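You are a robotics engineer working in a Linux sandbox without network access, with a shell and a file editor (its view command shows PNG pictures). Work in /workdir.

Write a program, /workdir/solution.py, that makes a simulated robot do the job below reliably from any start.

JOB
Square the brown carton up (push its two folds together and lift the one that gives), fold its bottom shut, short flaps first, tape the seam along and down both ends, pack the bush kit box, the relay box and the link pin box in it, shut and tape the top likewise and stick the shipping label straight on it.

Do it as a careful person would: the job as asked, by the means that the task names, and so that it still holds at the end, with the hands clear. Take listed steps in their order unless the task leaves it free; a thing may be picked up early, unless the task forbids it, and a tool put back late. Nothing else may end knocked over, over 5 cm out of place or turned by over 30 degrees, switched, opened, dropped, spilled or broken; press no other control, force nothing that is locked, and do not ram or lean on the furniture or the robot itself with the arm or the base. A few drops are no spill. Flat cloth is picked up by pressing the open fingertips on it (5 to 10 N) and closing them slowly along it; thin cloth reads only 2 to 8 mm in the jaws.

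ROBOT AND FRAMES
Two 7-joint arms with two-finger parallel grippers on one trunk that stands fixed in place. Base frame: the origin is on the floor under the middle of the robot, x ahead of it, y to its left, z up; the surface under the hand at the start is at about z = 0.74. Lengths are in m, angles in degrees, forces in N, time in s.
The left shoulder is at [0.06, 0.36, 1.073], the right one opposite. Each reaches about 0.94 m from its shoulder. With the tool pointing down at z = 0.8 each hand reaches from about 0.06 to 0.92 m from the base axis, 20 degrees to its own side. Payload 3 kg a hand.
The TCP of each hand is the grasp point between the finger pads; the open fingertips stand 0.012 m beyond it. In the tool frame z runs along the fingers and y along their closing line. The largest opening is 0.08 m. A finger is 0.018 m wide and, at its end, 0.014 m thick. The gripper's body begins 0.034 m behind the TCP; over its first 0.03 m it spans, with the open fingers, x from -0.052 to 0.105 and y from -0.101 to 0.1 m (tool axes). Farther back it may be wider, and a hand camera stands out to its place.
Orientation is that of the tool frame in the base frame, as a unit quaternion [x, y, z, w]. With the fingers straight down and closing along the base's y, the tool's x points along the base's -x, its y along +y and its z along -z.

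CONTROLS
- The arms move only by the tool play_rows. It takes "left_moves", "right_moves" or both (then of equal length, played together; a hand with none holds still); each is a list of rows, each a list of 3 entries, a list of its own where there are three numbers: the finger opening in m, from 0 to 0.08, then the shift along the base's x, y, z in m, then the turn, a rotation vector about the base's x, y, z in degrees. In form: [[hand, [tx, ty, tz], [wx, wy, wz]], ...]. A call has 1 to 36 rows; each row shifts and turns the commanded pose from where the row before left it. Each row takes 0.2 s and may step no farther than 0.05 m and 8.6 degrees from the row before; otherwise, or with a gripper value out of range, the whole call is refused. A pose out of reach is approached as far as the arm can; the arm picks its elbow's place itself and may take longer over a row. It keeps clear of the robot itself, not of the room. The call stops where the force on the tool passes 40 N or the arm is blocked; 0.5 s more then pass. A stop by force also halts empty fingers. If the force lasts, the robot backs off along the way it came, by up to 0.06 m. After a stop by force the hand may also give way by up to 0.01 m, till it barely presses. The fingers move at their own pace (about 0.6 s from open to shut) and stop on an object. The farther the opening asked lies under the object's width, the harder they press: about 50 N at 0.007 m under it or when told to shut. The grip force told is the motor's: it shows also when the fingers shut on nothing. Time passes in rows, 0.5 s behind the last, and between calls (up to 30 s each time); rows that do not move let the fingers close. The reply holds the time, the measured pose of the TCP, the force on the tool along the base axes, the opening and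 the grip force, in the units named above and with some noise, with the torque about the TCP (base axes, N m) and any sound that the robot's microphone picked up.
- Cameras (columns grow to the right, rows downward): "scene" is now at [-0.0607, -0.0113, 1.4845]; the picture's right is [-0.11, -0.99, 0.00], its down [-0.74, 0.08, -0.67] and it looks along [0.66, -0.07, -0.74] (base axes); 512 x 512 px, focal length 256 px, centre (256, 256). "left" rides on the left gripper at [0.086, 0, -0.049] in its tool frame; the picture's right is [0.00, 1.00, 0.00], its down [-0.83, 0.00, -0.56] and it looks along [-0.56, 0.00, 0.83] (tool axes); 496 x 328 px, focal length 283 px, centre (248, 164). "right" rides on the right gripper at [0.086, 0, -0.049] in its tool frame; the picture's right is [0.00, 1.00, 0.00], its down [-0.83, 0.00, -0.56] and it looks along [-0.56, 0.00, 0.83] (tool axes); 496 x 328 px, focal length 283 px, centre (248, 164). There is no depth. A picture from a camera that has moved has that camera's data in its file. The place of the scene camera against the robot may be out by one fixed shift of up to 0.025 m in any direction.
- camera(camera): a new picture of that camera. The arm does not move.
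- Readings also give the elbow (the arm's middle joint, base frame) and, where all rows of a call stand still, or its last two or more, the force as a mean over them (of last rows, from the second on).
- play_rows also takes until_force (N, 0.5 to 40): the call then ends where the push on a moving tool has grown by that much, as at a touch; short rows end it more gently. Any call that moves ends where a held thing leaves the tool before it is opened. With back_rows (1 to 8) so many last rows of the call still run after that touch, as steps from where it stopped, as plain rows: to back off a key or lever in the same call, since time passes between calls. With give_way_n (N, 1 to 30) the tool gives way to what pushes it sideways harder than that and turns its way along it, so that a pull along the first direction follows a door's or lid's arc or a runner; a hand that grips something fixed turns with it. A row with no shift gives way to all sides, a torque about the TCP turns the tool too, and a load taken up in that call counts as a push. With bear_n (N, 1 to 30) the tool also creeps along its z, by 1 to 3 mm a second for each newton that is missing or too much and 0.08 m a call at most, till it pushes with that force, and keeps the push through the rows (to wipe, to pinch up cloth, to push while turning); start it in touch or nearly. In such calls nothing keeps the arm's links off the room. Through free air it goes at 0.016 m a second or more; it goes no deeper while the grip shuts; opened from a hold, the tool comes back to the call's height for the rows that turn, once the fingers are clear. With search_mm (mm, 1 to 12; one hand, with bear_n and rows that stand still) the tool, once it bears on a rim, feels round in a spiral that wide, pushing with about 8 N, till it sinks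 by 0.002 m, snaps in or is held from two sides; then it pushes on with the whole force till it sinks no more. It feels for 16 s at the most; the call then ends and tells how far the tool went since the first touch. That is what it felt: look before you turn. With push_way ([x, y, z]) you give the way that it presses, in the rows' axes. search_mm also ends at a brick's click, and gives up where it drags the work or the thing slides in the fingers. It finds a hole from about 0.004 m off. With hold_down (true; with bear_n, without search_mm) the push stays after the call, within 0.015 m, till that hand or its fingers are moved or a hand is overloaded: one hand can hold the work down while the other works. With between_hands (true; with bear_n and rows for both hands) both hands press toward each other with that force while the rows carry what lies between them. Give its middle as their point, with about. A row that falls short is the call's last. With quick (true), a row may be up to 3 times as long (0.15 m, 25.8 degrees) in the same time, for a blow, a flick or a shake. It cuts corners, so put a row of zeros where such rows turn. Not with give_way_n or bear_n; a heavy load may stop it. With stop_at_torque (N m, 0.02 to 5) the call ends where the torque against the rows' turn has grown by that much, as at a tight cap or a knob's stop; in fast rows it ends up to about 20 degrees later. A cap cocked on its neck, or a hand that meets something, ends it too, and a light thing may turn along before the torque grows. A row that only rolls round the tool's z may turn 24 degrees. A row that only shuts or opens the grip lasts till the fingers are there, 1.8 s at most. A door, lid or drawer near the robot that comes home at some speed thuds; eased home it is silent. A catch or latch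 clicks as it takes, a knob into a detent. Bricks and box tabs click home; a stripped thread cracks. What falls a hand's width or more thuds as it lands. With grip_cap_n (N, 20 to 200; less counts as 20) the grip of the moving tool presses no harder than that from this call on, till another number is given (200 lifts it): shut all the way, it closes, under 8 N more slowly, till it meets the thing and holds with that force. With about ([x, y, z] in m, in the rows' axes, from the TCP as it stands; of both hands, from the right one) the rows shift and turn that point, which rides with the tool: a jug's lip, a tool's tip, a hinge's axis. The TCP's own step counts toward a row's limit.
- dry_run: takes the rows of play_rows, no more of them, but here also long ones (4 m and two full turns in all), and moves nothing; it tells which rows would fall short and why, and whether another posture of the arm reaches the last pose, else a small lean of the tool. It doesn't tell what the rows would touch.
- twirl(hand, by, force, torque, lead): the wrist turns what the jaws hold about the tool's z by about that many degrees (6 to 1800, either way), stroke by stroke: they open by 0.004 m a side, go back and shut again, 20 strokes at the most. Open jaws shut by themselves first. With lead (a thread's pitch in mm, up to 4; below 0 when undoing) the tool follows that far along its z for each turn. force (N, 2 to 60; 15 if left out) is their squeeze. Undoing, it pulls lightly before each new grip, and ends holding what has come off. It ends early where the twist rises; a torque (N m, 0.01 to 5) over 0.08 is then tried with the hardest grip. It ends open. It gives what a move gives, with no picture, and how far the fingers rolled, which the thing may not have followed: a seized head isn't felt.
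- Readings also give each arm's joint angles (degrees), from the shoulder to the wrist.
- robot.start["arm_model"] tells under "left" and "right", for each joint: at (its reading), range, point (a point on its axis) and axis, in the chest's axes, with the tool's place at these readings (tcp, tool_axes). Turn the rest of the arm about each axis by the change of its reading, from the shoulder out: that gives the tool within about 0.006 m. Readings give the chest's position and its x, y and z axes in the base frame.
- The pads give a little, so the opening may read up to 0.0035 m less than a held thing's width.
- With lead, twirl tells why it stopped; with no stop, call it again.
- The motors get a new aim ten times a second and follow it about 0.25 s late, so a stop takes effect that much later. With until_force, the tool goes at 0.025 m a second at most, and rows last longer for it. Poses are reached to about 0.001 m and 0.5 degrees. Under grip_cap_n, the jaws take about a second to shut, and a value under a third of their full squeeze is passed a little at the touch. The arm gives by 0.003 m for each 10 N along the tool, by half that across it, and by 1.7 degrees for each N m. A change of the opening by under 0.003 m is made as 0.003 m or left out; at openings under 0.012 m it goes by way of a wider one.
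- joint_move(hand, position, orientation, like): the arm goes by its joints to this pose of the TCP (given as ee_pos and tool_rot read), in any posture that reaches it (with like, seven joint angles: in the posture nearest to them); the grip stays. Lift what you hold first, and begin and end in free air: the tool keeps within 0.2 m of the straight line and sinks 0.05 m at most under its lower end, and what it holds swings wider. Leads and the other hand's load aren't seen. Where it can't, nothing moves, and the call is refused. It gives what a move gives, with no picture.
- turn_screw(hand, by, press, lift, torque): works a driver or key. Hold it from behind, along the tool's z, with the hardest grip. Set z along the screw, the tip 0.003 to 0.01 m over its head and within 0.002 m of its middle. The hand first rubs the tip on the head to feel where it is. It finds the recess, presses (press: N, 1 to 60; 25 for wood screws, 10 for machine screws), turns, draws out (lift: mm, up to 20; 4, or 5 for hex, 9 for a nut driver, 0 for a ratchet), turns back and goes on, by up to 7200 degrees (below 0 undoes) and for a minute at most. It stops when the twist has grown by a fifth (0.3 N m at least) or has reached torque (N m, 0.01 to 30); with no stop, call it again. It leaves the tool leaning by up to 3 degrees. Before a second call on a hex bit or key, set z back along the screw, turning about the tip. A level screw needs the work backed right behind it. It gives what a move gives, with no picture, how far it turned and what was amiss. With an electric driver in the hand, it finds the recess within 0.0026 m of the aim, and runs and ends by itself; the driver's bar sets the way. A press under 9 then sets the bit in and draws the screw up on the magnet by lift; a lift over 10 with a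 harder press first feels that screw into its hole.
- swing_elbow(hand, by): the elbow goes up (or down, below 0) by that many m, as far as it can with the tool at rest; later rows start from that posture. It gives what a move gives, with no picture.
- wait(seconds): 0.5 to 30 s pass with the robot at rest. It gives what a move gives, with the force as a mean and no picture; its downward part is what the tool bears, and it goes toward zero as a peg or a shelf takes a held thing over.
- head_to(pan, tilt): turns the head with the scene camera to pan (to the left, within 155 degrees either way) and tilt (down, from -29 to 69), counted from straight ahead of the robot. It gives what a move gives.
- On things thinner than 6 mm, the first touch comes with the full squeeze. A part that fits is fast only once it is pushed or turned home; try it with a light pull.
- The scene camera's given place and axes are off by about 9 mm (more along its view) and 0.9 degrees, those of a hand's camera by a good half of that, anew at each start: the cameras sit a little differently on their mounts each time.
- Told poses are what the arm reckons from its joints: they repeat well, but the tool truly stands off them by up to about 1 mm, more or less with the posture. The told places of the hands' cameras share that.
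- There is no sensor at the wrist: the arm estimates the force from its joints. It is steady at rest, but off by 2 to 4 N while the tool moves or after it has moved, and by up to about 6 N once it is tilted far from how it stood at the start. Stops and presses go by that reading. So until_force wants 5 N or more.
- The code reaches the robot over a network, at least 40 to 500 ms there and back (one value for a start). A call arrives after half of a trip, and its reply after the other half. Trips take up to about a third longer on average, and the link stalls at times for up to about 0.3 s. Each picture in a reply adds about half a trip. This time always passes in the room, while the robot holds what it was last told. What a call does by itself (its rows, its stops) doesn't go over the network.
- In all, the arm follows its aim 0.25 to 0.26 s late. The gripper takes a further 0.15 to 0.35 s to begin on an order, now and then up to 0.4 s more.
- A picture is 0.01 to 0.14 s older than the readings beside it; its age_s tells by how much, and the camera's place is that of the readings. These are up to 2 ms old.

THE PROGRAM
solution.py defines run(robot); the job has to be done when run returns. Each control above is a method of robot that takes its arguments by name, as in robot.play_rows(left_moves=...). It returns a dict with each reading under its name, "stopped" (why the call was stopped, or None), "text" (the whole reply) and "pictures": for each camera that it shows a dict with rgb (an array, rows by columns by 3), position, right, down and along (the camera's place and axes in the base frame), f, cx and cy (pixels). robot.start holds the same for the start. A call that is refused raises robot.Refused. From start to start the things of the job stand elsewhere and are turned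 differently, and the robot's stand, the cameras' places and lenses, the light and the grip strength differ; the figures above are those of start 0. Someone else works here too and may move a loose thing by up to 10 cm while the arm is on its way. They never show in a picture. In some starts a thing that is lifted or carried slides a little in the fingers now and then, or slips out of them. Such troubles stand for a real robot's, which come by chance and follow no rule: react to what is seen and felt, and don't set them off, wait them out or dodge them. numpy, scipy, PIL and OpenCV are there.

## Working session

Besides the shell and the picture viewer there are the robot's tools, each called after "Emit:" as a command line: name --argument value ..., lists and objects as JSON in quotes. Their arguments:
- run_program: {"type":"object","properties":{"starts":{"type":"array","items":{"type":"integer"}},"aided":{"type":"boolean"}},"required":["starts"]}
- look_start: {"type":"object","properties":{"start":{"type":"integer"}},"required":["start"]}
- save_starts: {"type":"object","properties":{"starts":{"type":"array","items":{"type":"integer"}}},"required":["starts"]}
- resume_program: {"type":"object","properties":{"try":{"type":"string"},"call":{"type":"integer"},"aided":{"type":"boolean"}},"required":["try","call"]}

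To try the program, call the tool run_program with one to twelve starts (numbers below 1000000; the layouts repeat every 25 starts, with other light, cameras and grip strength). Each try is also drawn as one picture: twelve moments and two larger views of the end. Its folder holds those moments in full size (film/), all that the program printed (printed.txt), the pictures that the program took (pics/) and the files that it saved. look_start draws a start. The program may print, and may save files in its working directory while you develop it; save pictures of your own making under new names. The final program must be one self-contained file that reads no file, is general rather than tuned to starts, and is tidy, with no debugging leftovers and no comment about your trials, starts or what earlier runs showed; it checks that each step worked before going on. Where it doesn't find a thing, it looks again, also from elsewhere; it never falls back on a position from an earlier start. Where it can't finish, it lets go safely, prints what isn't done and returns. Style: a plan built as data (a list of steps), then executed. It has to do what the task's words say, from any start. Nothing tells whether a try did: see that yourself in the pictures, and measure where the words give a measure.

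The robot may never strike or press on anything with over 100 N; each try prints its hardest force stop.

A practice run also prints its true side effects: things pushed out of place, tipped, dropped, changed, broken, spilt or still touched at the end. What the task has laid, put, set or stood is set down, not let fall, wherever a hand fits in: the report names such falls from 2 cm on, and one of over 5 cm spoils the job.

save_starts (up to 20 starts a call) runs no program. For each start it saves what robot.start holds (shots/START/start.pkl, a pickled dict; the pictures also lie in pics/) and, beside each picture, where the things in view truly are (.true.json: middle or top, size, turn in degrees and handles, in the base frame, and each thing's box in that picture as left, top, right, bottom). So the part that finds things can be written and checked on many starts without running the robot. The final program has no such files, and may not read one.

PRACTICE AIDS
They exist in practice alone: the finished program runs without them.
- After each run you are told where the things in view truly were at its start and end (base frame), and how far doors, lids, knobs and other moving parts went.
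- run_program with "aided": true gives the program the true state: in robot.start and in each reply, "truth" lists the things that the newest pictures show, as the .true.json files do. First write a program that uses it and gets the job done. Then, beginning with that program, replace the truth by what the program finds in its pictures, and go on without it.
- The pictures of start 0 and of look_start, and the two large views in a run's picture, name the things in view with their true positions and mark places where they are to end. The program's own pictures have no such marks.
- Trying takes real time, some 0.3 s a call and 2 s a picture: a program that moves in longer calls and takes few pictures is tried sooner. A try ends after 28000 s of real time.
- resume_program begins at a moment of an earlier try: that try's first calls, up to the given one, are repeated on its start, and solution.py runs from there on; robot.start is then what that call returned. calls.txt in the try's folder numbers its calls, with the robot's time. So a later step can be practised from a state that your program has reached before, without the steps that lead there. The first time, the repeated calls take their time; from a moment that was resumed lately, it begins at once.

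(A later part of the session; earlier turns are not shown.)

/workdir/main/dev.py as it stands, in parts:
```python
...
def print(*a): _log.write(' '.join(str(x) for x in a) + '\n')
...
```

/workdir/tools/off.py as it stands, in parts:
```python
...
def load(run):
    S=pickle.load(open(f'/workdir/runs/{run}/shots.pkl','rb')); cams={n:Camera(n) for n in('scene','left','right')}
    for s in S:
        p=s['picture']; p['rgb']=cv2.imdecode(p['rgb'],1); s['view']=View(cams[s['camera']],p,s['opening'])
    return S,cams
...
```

View /workdir/view/a.png

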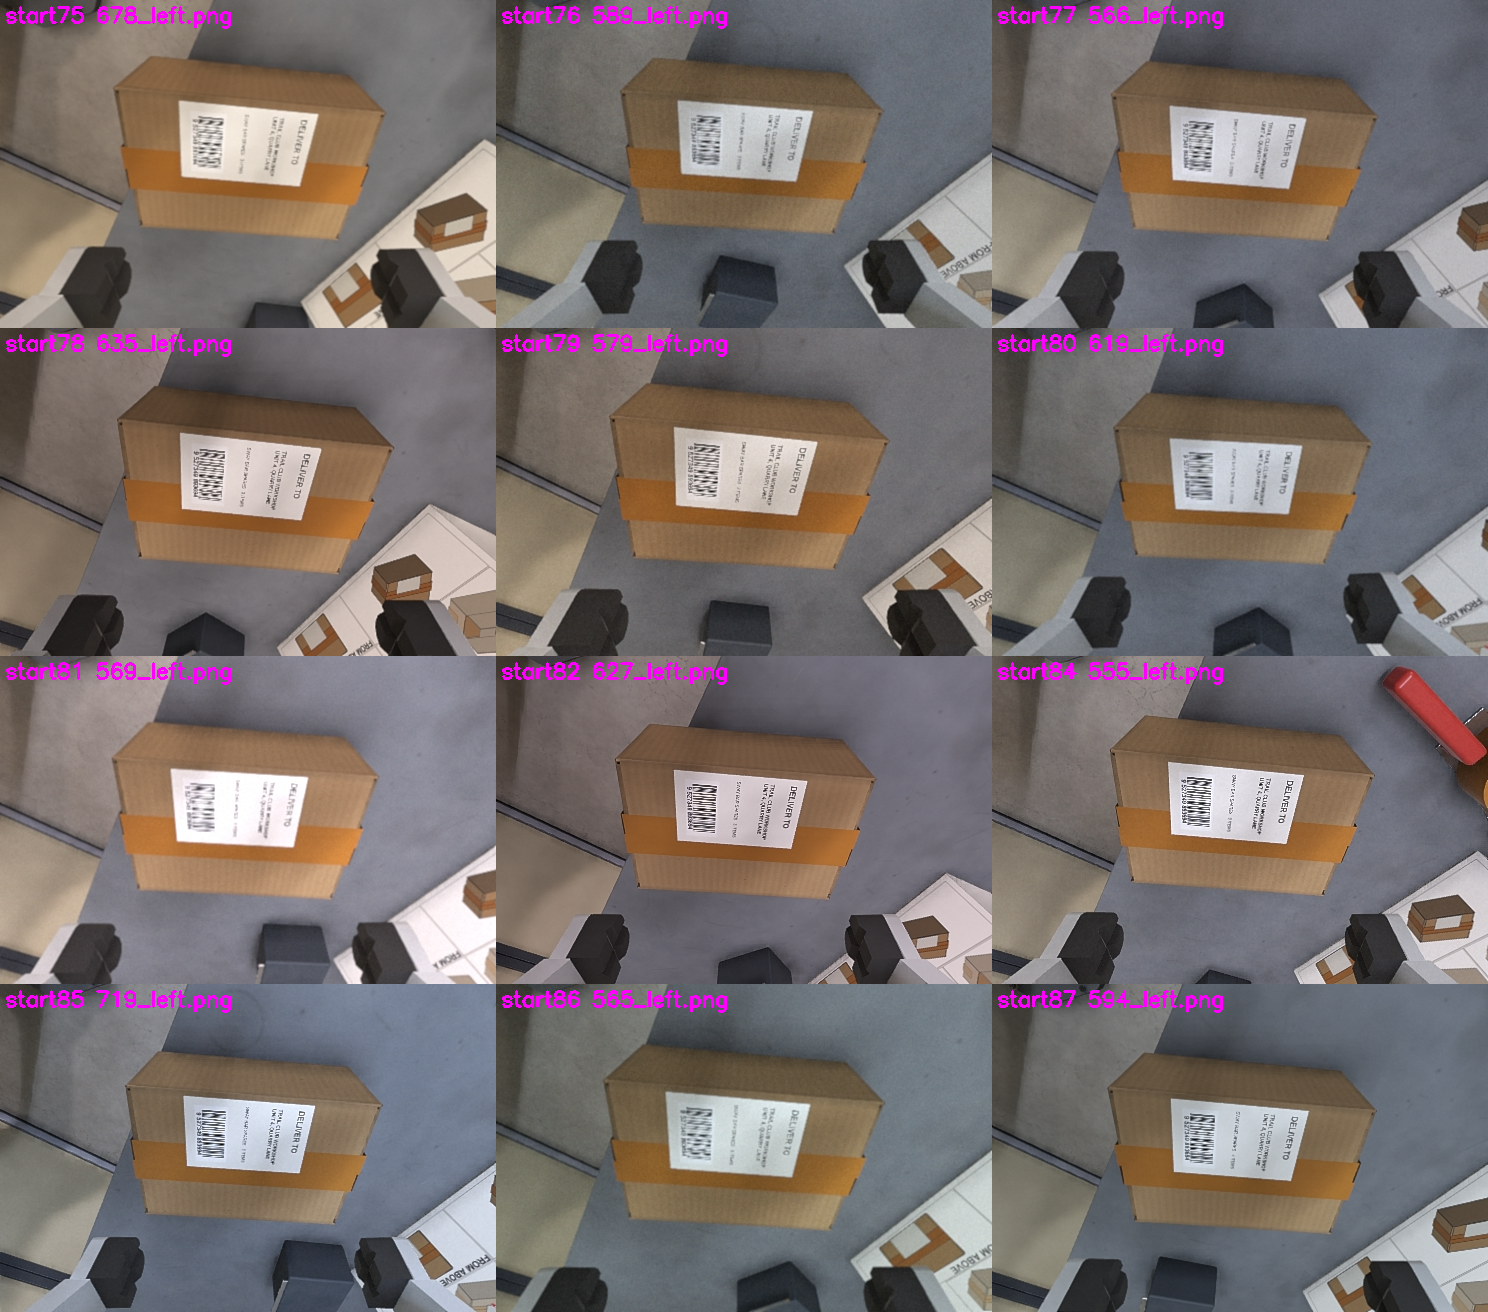

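```bash
cd /workdir && grep -n "def in_carton" -A14 main/c_scene.py; grep -n "def inspect_tape" -B16 -A22 main/c_scene.py; cat runs/119_start86/pics/565_left.json | head -c 700; echo; python - <<'E'
import glob,json,os,numpy as np
F=sorted(glob.glob('/workdir/runs/119_start86/pics/*.json'),key=lambda f:int(os.path.basename(f).split('_')[0]))
for f in F:
    if '.true' in f: continue
    j=json.load(open(f))
    k=[k for k in j if 'pos' in k][0]; a=[k for k in j if 'along' in k or 'look' in k or 'forward' in k][0]
    print(os.path.basename(f)[:-5],np.round(j[k],2).tolist(),np.round(j[a],2).tolist(),end=' | ')
E
```

```text
197:    def in_carton(self, name, hand):
198-        """Whether a box is to be seen in the open carton, from any of three sides."""
199-        carton = self.carton
200-        floor = block((-0.11, 0.11), (-0.075, 0.075), (-0.09, -0.03)) @ turn(UP, carton.yaw).T
201-        for side in (180, 90 * SIDE[hand], 135 * SIDE[hand]):
202-            view = self.view_of(hand, middle(carton, -0.06), side, 0.36, 22)
203-            seen = view.mask(THINGS[name].colour) & view.cover([middle(carton) + floor])
204-            if seen.sum() > 200:
205-                return True
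206-        return False
207-
208-    def tape_shows(self, view, points):
209-        """Whether tape lies on the carton at these points, with bare card to both sides."""
210-        warmth = view.chroma[..., 0] - view.chroma[..., 2]
211-        aside = way(self.carton.yaw + 90) * 0.042
199-        carton = self.carton
200-        floor = block((-0.11, 0.11), (-0.075, 0.075), (-0.09, -0.03)) @ turn(UP, carton.yaw).T
201-        for side in (180, 90 * SIDE[hand], 135 * SIDE[hand]):
202-            view = self.view_of(hand, middle(carton, -0.06), side, 0.36, 22)
203-            seen = view.mask(THINGS[name].colour) & view.cover([middle(carton) + floor])
204-            if seen.sum() > 200:
205-                return True
206-        return False
207-
208-    def tape_shows(self, view, points):
209-        """Whether tape lies on the carton at these points, with bare card to both sides."""
210-        warmth = view.chroma[..., 0] - view.chroma[..., 2]
211-        aside = way(self.carton.yaw + 90) * 0.042
212-        on, left, right = (view.sample(warmth, points + aside * side) for side in (0, 1, -1))
213-        return np.median(on - (left + right) / 2) > 0.025
214-
215:    def inspect_tape(self):
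216-        """Check that the tape runs along the seam and down both ends."""
217-        carton = self.carton
218-        for hand, end in (("left", 1), ("right", -1)):
219-            self.arms.rest(other(hand))
220-            edge = middle(carton) + way(carton.yaw) * HALF_LENGTH * end
221-            side = carton.yaw + (62 if hand == "left" else -160)
222-            view = self.view_of(hand, edge - UP * 0.02, side, 0.27, 50)
223-            require((view.position - edge) @ way(carton.yaw) * end > 0.03, "an end is out of sight")
224-            for first, last in ((edge - UP * 0.03, edge - UP * 0.045), (edge, middle(carton))):
225-                require(self.tape_shows(view, np.linspace(first, last, 30)), "some tape is missing")
226-
227-    def label_on_carton(self):
228-        """The label's place on the carton's top, or None if it is not there."""
229-        guess = label_place(self.carton)
230-        view = self.view_of("left", middle(guess), 120, 0.26)
231-        label, share = fit([view], THINGS["label"], guess, dict(x=0.02, y=0.02, yaw=10),
232-                           reaches=(30, 20, 12, 8, 5, 3))
233-        return label if share > 0.4 else None
234-
235-    def inspect_carton(self, **expected):
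236-        """Measure the squared-up carton and its flaps from both sides, however it stands."""
237-        thing = THINGS["carton"]
{"position": [0.5776, 0.1836, 1.0644], "right": [0.866, 0.5001, -0.0029], "down": [0.4145, -0.7144, 0.5636], "along": [0.2798, -0.4893, -0.826], "f": 283.2, "cx": 248.0, "cy": 164.0, "age_s": 0.031}
000_left [0.55, 0.22, 1.12] [0.56, -0.0, -0.83] | 000_scene [-0.05, -0.01, 1.5] [0.78, -0.07, -0.62] | 000_right [0.41, -0.23, 1.1] [0.56, -0.0, -0.83] | 004_scene [-0.05, 0.0, 1.5] [0.74, 0.0, -0.67] | 005_scene [-0.05, 0.0, 1.5] [0.74, 0.0, -0.67] | 008_left [0.73, 0.22, 1.18] [0.0, -0.56, -0.83] | 012_right [0.73, -0.33, 1.18] [-0.0, 0.56, -0.83] | 017_right [0.47, -0.19, 0.94] [0.56, -0.0, -0.83] | 022_right [0.72, -0.23, 0.94] [-0.53, 0.19, -0.83] | 029_left [0.53, 0.1, 0.94] [0.56, 0.0, -0.83] | 034_left [0.78, 0.15, 0.94] [-0.53, -0.2, -0.83] | 038_scene [-0.05, 0.0, 1.5] [0.74, 0.0, -0.67] | 042_right [0.75, -0.24, 1.02] [0.56, -0.0, -0.83] | 048_left [0.58, 0.35, 1.06] [0.56, 0.0, -0.83] | 054_left [0.68, 0.29, 0.96] [-0.43, -0.37, -0.82] | 070_right [0.7, -0.46, 0.96] [-0.01, 0.56, -0.83] | 086_left [0.63, 0.23, 0.96] [0.56, -0.1, -0.83] | 101_right [0.46, -0.07, 1.17] [0.56, -0.0, -0.83] | 120_left [0.51, 0.24, 1.25] [0.35, -0.51, -0.78] | 123_right [0.62, -0.25, 1.25] [0.09, 0.61, -0.79] | 135_left [0.51, 0.25, 1.25] [0.36, -0.51, -0.79] | 139_right [0.71, -0.24, 1.25] [-0.11, 0.61, -0.79] | 157_left [0.51, 0.27, 1.25] [0.35, -0.51, -0.78] | 160_right [0.71, -0.22, 1.25] [-0.11, 0.61, -0.79] | 172_left [0.51, 0.25, 1.25] [0.35, -0.51, -0.78] | 175_right [0.56, -0.22, 1.25] [0.24, 0.57, -0.79] | 187_left [0.51, 0.25, 1.25] [0.36, -0.51, -0.78] | 191_right [0.56, -0.22, 1.25] [0.23, 0.57, -0.79] | 195_left [0.57, 0.35, 1.06] [0.56, -0.0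, -0.83] | 199_left [0.6, 0.34, 0.82] [0.56, -0.03, -0.83] | 213_left [0.38, 0.02, 1.22] [0.45, -0.7, -0.55] | 257_left [0.57, 0.35, 1.06] [0.56, 0.01, -0.83] | 261_left [0.5, 0.26, 1.25] [0.35, -0.51, -0.79] | 264_right [0.55, -0.21, 1.25] [0.24, 0.57, -0.79] | 268_left [0.78, 0.29, 1.07] [-0.06, -0.79, -0.61] | 274_right [0.4, -0.15, 1.07] [0.57, 0.54, -0.61] | 291_left [0.51, 0.25, 1.18] [0.36, -0.51, -0.78] | 294_right [0.5, -0.19, 1.18] [0.35, 0.5, -0.79] | 303_left [0.51, 0.25, 1.18] [0.36, -0.51, -0.79] | 305_right [0.5, -0.19, 1.18] [0.36, 0.51, -0.79] | 309_left [0.66, 0.44, 0.96] [0.0, 0.56, -0.83] | 314_left [0.66, -0.05, 1.05] [0.0, 0.07, -1.0] | 324_left [0.53, 0.03, 1.12] [0.41, -0.0, -0.91] | 328_right [0.66, -0.38, 0.96] [0.0, -0.56, -0.83] | 333_right [0.66, 0.1, 1.05] [0.0, -0.07, -1.0] | 343_right [0.52, 0.03, 1.12] [0.41, -0.0, -0.91] | 347_left [0.6, 0.32, 0.96] [0.0, 0.56, -0.83] | 352_left [0.66, -0.04, 1.01] [0.0, 0.56, -0.83] | 363_left [0.53, 0.03, 1.12] [0.41, 0.0, -0.91] | 372_left [0.51, 0.25, 1.18] [0.35, -0.51, -0.78] | 376_right [0.5, -0.19, 1.18] [0.36, 0.5, -0.79] | 388_left [0.51, 0.25, 1.18] [0.35, -0.51, -0.78] | 391_right [0.71, -0.24, 1.18] [-0.11, 0.61, -0.79] | 408_left [0.5, 0.25, 1.18] [0.36, -0.51, -0.78] | 411_right [0.71, -0.24, 1.18] [-0.11, 0.61, -0.79] | 423_left [0.51, 0.25, 1.18] [0.36, -0.51, -0.78] | 426_right [0.56, -0.22, 1.18] [0.24, 0.57, -0.79] | 438_left [0.51, 0.25, 1.18] [0.35, -0.51, -0.79] | 441_right [0.56, -0.22, 1.18] [0.23, 0.57, -0.79] | 445_left [0.58, 0.35, 1.06] [0.57, -0.0, -0.82] | 449_left [0.6, 0.34, 0.82] [0.56, -0.04, -0.83] | 461_left [0.38, 0.02, 1.15] [0.46, -0.7, -0.55] | 508_left [0.57, 0.35, 1.06] [0.56, -0.0, -0.83] | 512_left [0.51, 0.25, 1.18] [0.35, -0.51, -0.79] | 515_right [0.56, -0.22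, 1.18] [0.24, 0.57, -0.79] | 519_left [0.78, 0.29, 1.0] [-0.04, -0.79, -0.61] | 524_right [0.41, -0.16, 1.0] [0.56, 0.55, -0.62] | 528_right [0.71, -0.24, 0.99] [0.73, 0.0, -0.69] | 540_left [0.76, 0.27, 1.16] [-0.37, -0.64, -0.68] | 553_left [0.58, 0.18, 1.07] [0.28, -0.49, -0.83] | 565_left [0.58, 0.18, 1.06] [0.28, -0.49, -0.83] | 
```

```bash
cd /workdir && cat > tools/G <<'E'
#!/usr/bin/env python
"""G kind RUN..: montage of the check pictures (inside | ends) of each start"""
import sys,glob,cv2,json,numpy as np,os
kind=sys.argv[1]; ims=[]
for run in sys.argv[2:]:
  for d in sorted(glob.glob(f'/workdir/runs/{run}_start*'),key=lambda d:int(d.split('start')[1])):
    F=sorted(glob.glob(d+'/pics/*.png'),key=lambda f:int(os.path.basename(f).split('_')[0]))
    J=[json.load(open(f[:-4]+'.json')) for f in F]
    def pick(t): return [f for f,j in zip(F,J) if t(np.array(j['position']),np.array(j['along']),f)]
    if kind=='inside':
        L=pick(lambda p,a,f:'left' in f and abs(a[2]+.91)<.02 and abs(p[2]-1.12)<.02)[-1:]
    else:
        L=[]
        for z in (1.07,1.0):
            for cam,t in (('left',lambda a:a[1]<-.7),('right',lambda a:a[0]>.4 and a[1]>.35)):
                L+=pick(lambda p,a,f:cam in f and abs(a[2]+.61)<.05 and abs(p[2]-z)<.025 and t(a))[-1:] or [None]
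    for f in L:
        im=cv2.imread(f) if f else np.zeros((328,496,3),np.uint8)
        im=cv2.resize(im[20:300,100:396],(248,234),interpolation=cv2.INTER_AREA) if kind=='inside' else cv2.resize(im[40:290,110:386],(184,166),interpolation=cv2.INTER_AREA)
        cv2.putText(im,d.split('start')[-1]+' '+(os.path.basename(f)[:5] if f else ''),(3,14),0,0.5,(255,0,255),2); ims.append(im)
n=6 if kind=='inside' else 8
ims+=[ims[0]*0]*(-len(ims)%n); cv2.imwrite(f'/workdir/view/{kind}.png',np.vstack([np.hstack(ims[i:i+n]) for i in range(0,len(ims),n)]))
E
chmod +x tools/G; tools/G inside 118 119; tools/G ends 118 119
```

```text
(no output)
```

View /workdir/view/inside.png

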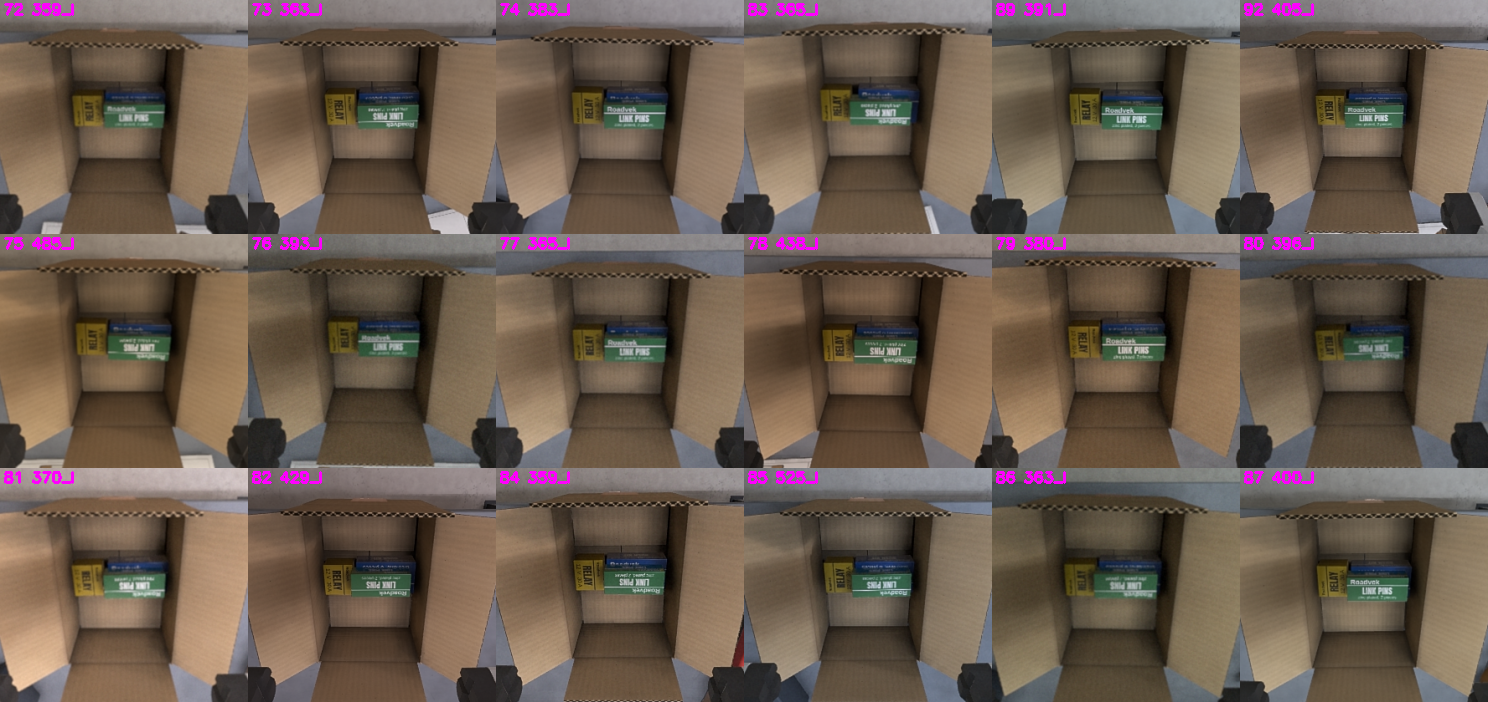

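View /workdir/view/ends.png

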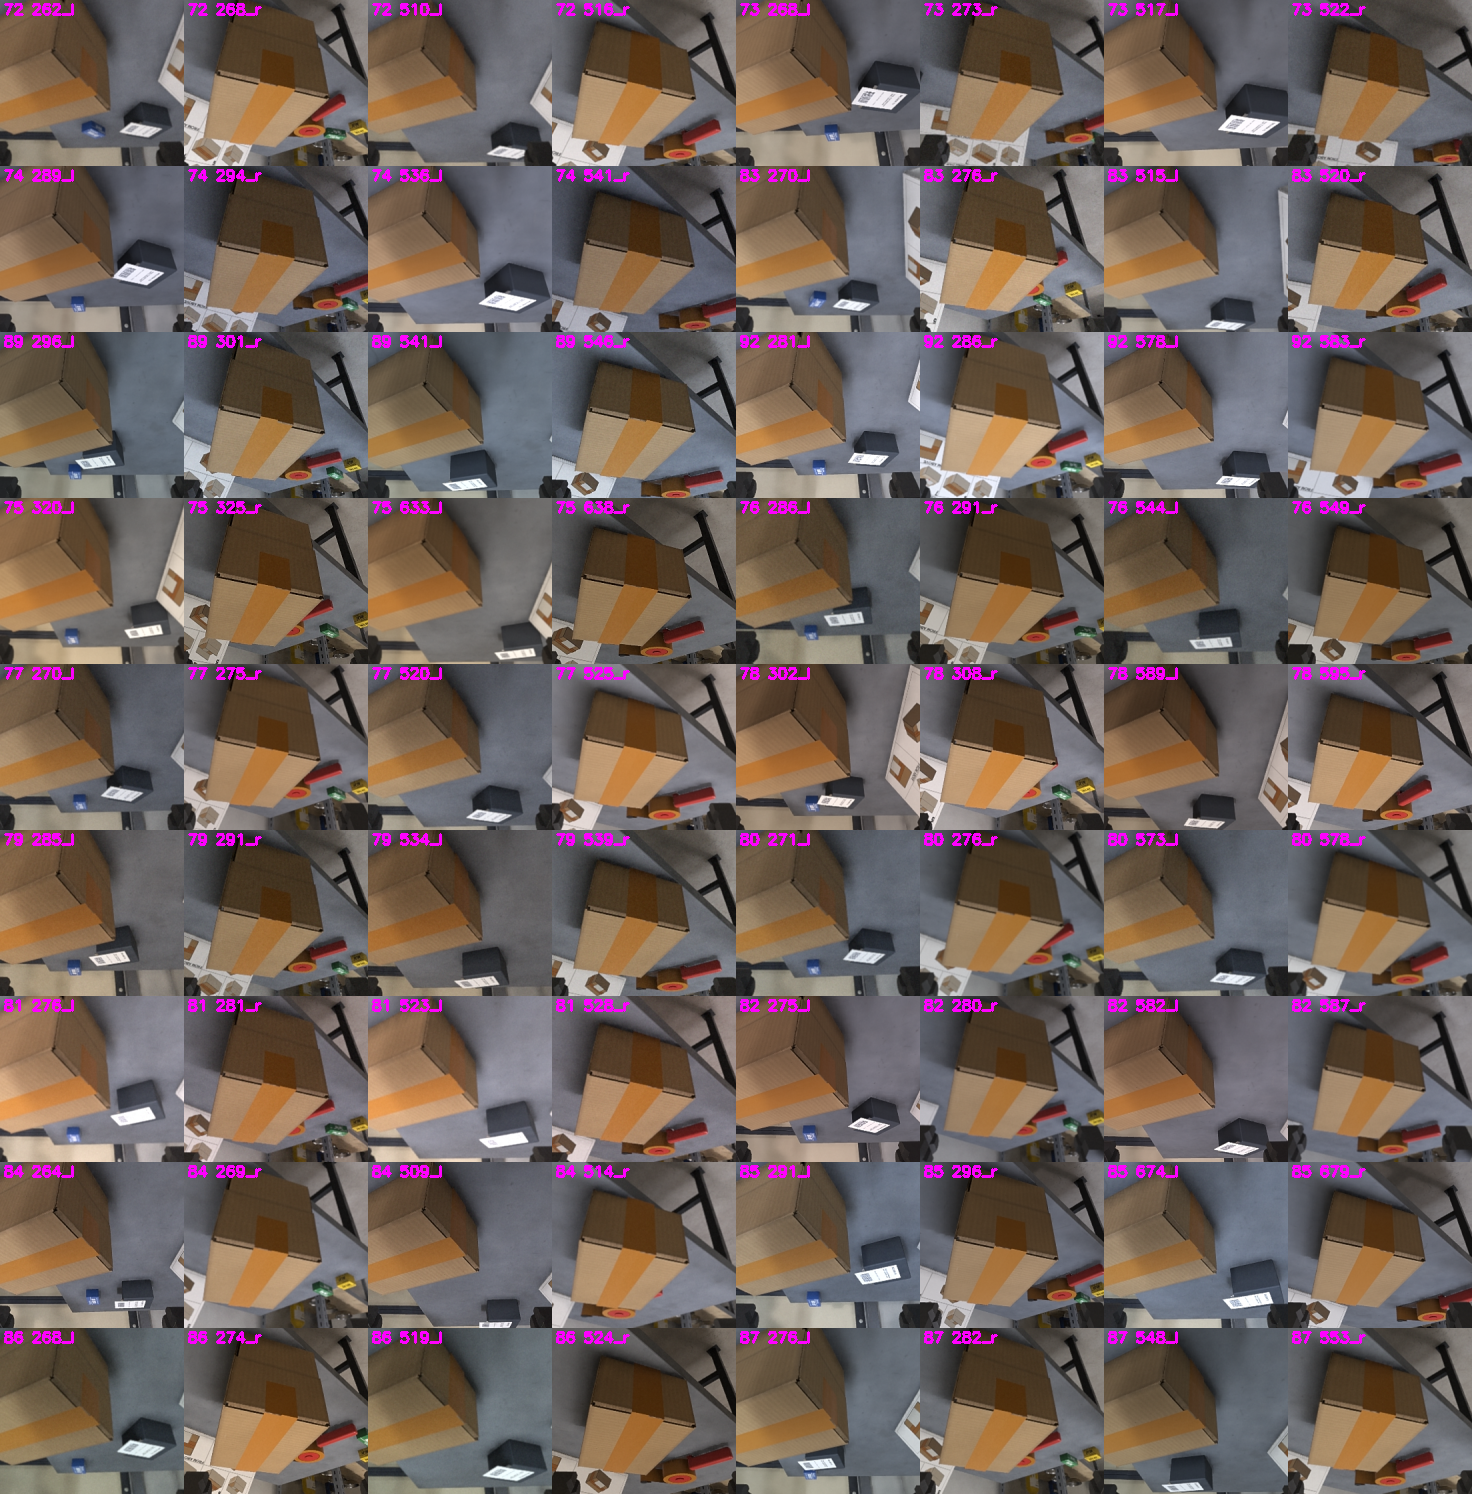

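```bash
cd /workdir && for r in 118_start73 118_start92 119_start76 119_start81; do echo "== $r"; head -2 runs/$r/calls.txt | cut -c1-200; grep -n -i "limit\|force" runs/$r/calls.txt | grep -vi "as was asked\|until_force" | cut -c1-260 | head -5; done; echo; for d in runs/118_start* runs/119_start*; do echo "$(basename $d) slips=$(grep -c 'left the tool' $d/printed.txt) other=$(grep 'Could not' $d/printed.txt | grep -vc 'left the tool')"; done; cat runs/11[89]_start*/printed.txt | grep -c "left the tool"
```

```text
== 118_start73
1 1.3 s head_to
2 2.2 s play_rows
== 118_start92
1 1.2 s head_to
2 2.4 s play_rows
== 119_start76
1 1.2 s head_to
2 2.1 s play_rows
== 119_start81
1 1.2 s head_to
2 2.3 s play_rows

118_start72 slips=0 other=0
118_start73 slips=0 other=0
118_start74 slips=0 other=0
118_start83 slips=0 other=0
118_start89 slips=0 other=0
118_start92 slips=2 other=0
119_start75 slips=4 other=0
119_start76 slips=0 other=0
119_start77 slips=0 other=0
119_start78 slips=0 other=3
119_start79 slips=0 other=0
119_start80 slips=2 other=0
119_start81 slips=0 other=1
119_start82 slips=2 other=0
119_start84 slips=0 other=0
119_start85 slips=4 other=1
119_start86 slips=0 other=0
119_start87 slips=1 other=0
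15
```

```bash
cd /workdir && md5sum solution.py; grep -n "^import\|^from\|open(\|print(\|truth\|pickle\|imwrite\|TODO\|debug\|sleep" solution.py; echo; grep -n -i "#.*\(trial\|start [0-9]\|earlier run\|layout\)" solution.py; python -m pyflakes solution.py 2>&1 | head; python - <<'E'
import ast,re
src=open('/workdir/solution.py').read(); t=ast.parse(src)
names=[n.name for n in ast.walk(t) if isinstance(n,(ast.FunctionDef,ast.ClassDef))]
names+=[x.id for n in t.body if isinstance(n,ast.Assign) for tt in n.targets for x in ast.walk(tt) if isinstance(x,ast.Name)]
print('unused:',[n for n in names if len(re.findall(r'\b'+n+r'\b',src))<2])
E
```

```text
ec35502e5cb1856db99032483846529e  solution.py
6:from collections import Counter, namedtuple
7:from contextlib import suppress
8:from itertools import product
10:import cv2
11:import numpy as np
12:from scipy.spatial.distance import cdist
13:from scipy.spatial.transform import Rotation
2177:            print(f"Could not get clear: {trouble}")
2190:            print(f"Could not {step.goal}: {trouble}")
2202:    print("Not done: " + "; ".join(step.goal for step in left_over) if left_over else "All done.")

python3.13: No module named pyflakes
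unused: []
```

```bash
cd /workdir && grep -n "suppress(" solution.py; python - <<'E'
import glob,json,os,numpy as np
for d in sorted(glob.glob('/workdir/runs/11[89]_start*')):
    C=[l.split() for l in open(d+'/calls.txt')]; t=[float(c[1]) for c in C]; n=[c[3] for c in C]; dt=np.diff([0]+t)
    i=next(i for i in range(3,len(C)-6) if n[i-2]=='play_rows' and n[i-1]=='play_rows' and n[i]=='play_rows' and 'joint_move' in n[i-4:i-2] and dt[i]>7 and all(k=='play_rows' for k in n[i:i+7]))
    print(os.path.basename(d),C[i][0],np.round(dt[i-2:i+7],1).tolist())
E
```

```text
1690:        with suppress(Trouble):  # where the walls meet their stops, a force stop does no harm
1844:            with suppress(Trouble):
118_start72 85 [3.4, 1.7, 7.8, 2.2, 3.0, 1.1, 5.0, 1.5, 3.6]
118_start73 87 [4.4, 2.0, 7.9, 2.5, 2.4, 1.5, 5.2, 1.5, 3.8]
118_start74 103 [4.3, 2.0, 7.9, 2.5, 3.2, 1.3, 5.2, 1.6, 3.7]
118_start83 82 [3.4, 1.8, 7.8, 2.2, 3.0, 1.2, 5.1, 1.4, 3.6]
118_start89 96 [3.6, 2.7, 7.9, 2.4, 3.3, 1.4, 5.1, 1.6, 3.8]
118_start92 97 [3.6, 1.9, 8.0, 2.4, 2.4, 1.4, 5.2, 1.6, 3.8]
119_start75 85 [3.9, 2.1, 8.4, 2.6, 3.4, 1.6, 5.4, 1.7, 4.0]
119_start76 98 [3.5, 2.7, 8.0, 2.3, 2.4, 1.4, 5.1, 1.6, 3.8]
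119_start77 86 [3.4, 1.8, 7.8, 2.2, 3.0, 1.1, 5.0, 1.4, 3.6]
119_start78 124 [3.4, 1.7, 7.8, 2.2, 3.0, 1.1, 5.0, 1.4, 3.5]
119_start79 103 [3.7, 2.0, 7.9, 2.3, 3.2, 1.3, 5.1, 1.8, 4.5]
119_start80 90 [3.4, 1.8, 7.8, 2.3, 3.0, 1.2, 5.0, 1.4, 3.6]
119_start81 95 [3.5, 1.8, 7.9, 2.4, 2.3, 1.3, 5.0, 1.5, 3.7]
119_start82 95 [3.4, 1.8, 7.9, 2.2, 3.0, 1.3, 5.0, 1.4, 3.7]
119_start84 81 [3.4, 1.7, 7.8, 2.3, 3.1, 1.1, 5.0, 1.3, 3.6]
119_start85 103 [3.6, 2.0, 8.0, 2.6, 3.2, 1.4, 5.3, 1.5, 3.9]
119_start86 85 [3.3, 1.8, 7.8, 2.1, 3.0, 1.1, 5.0, 1.3, 3.6]
119_start87 98 [3.4, 1.7, 7.8, 2.4, 3.0, 1.2, 5.0, 1.4, 3.6]
```

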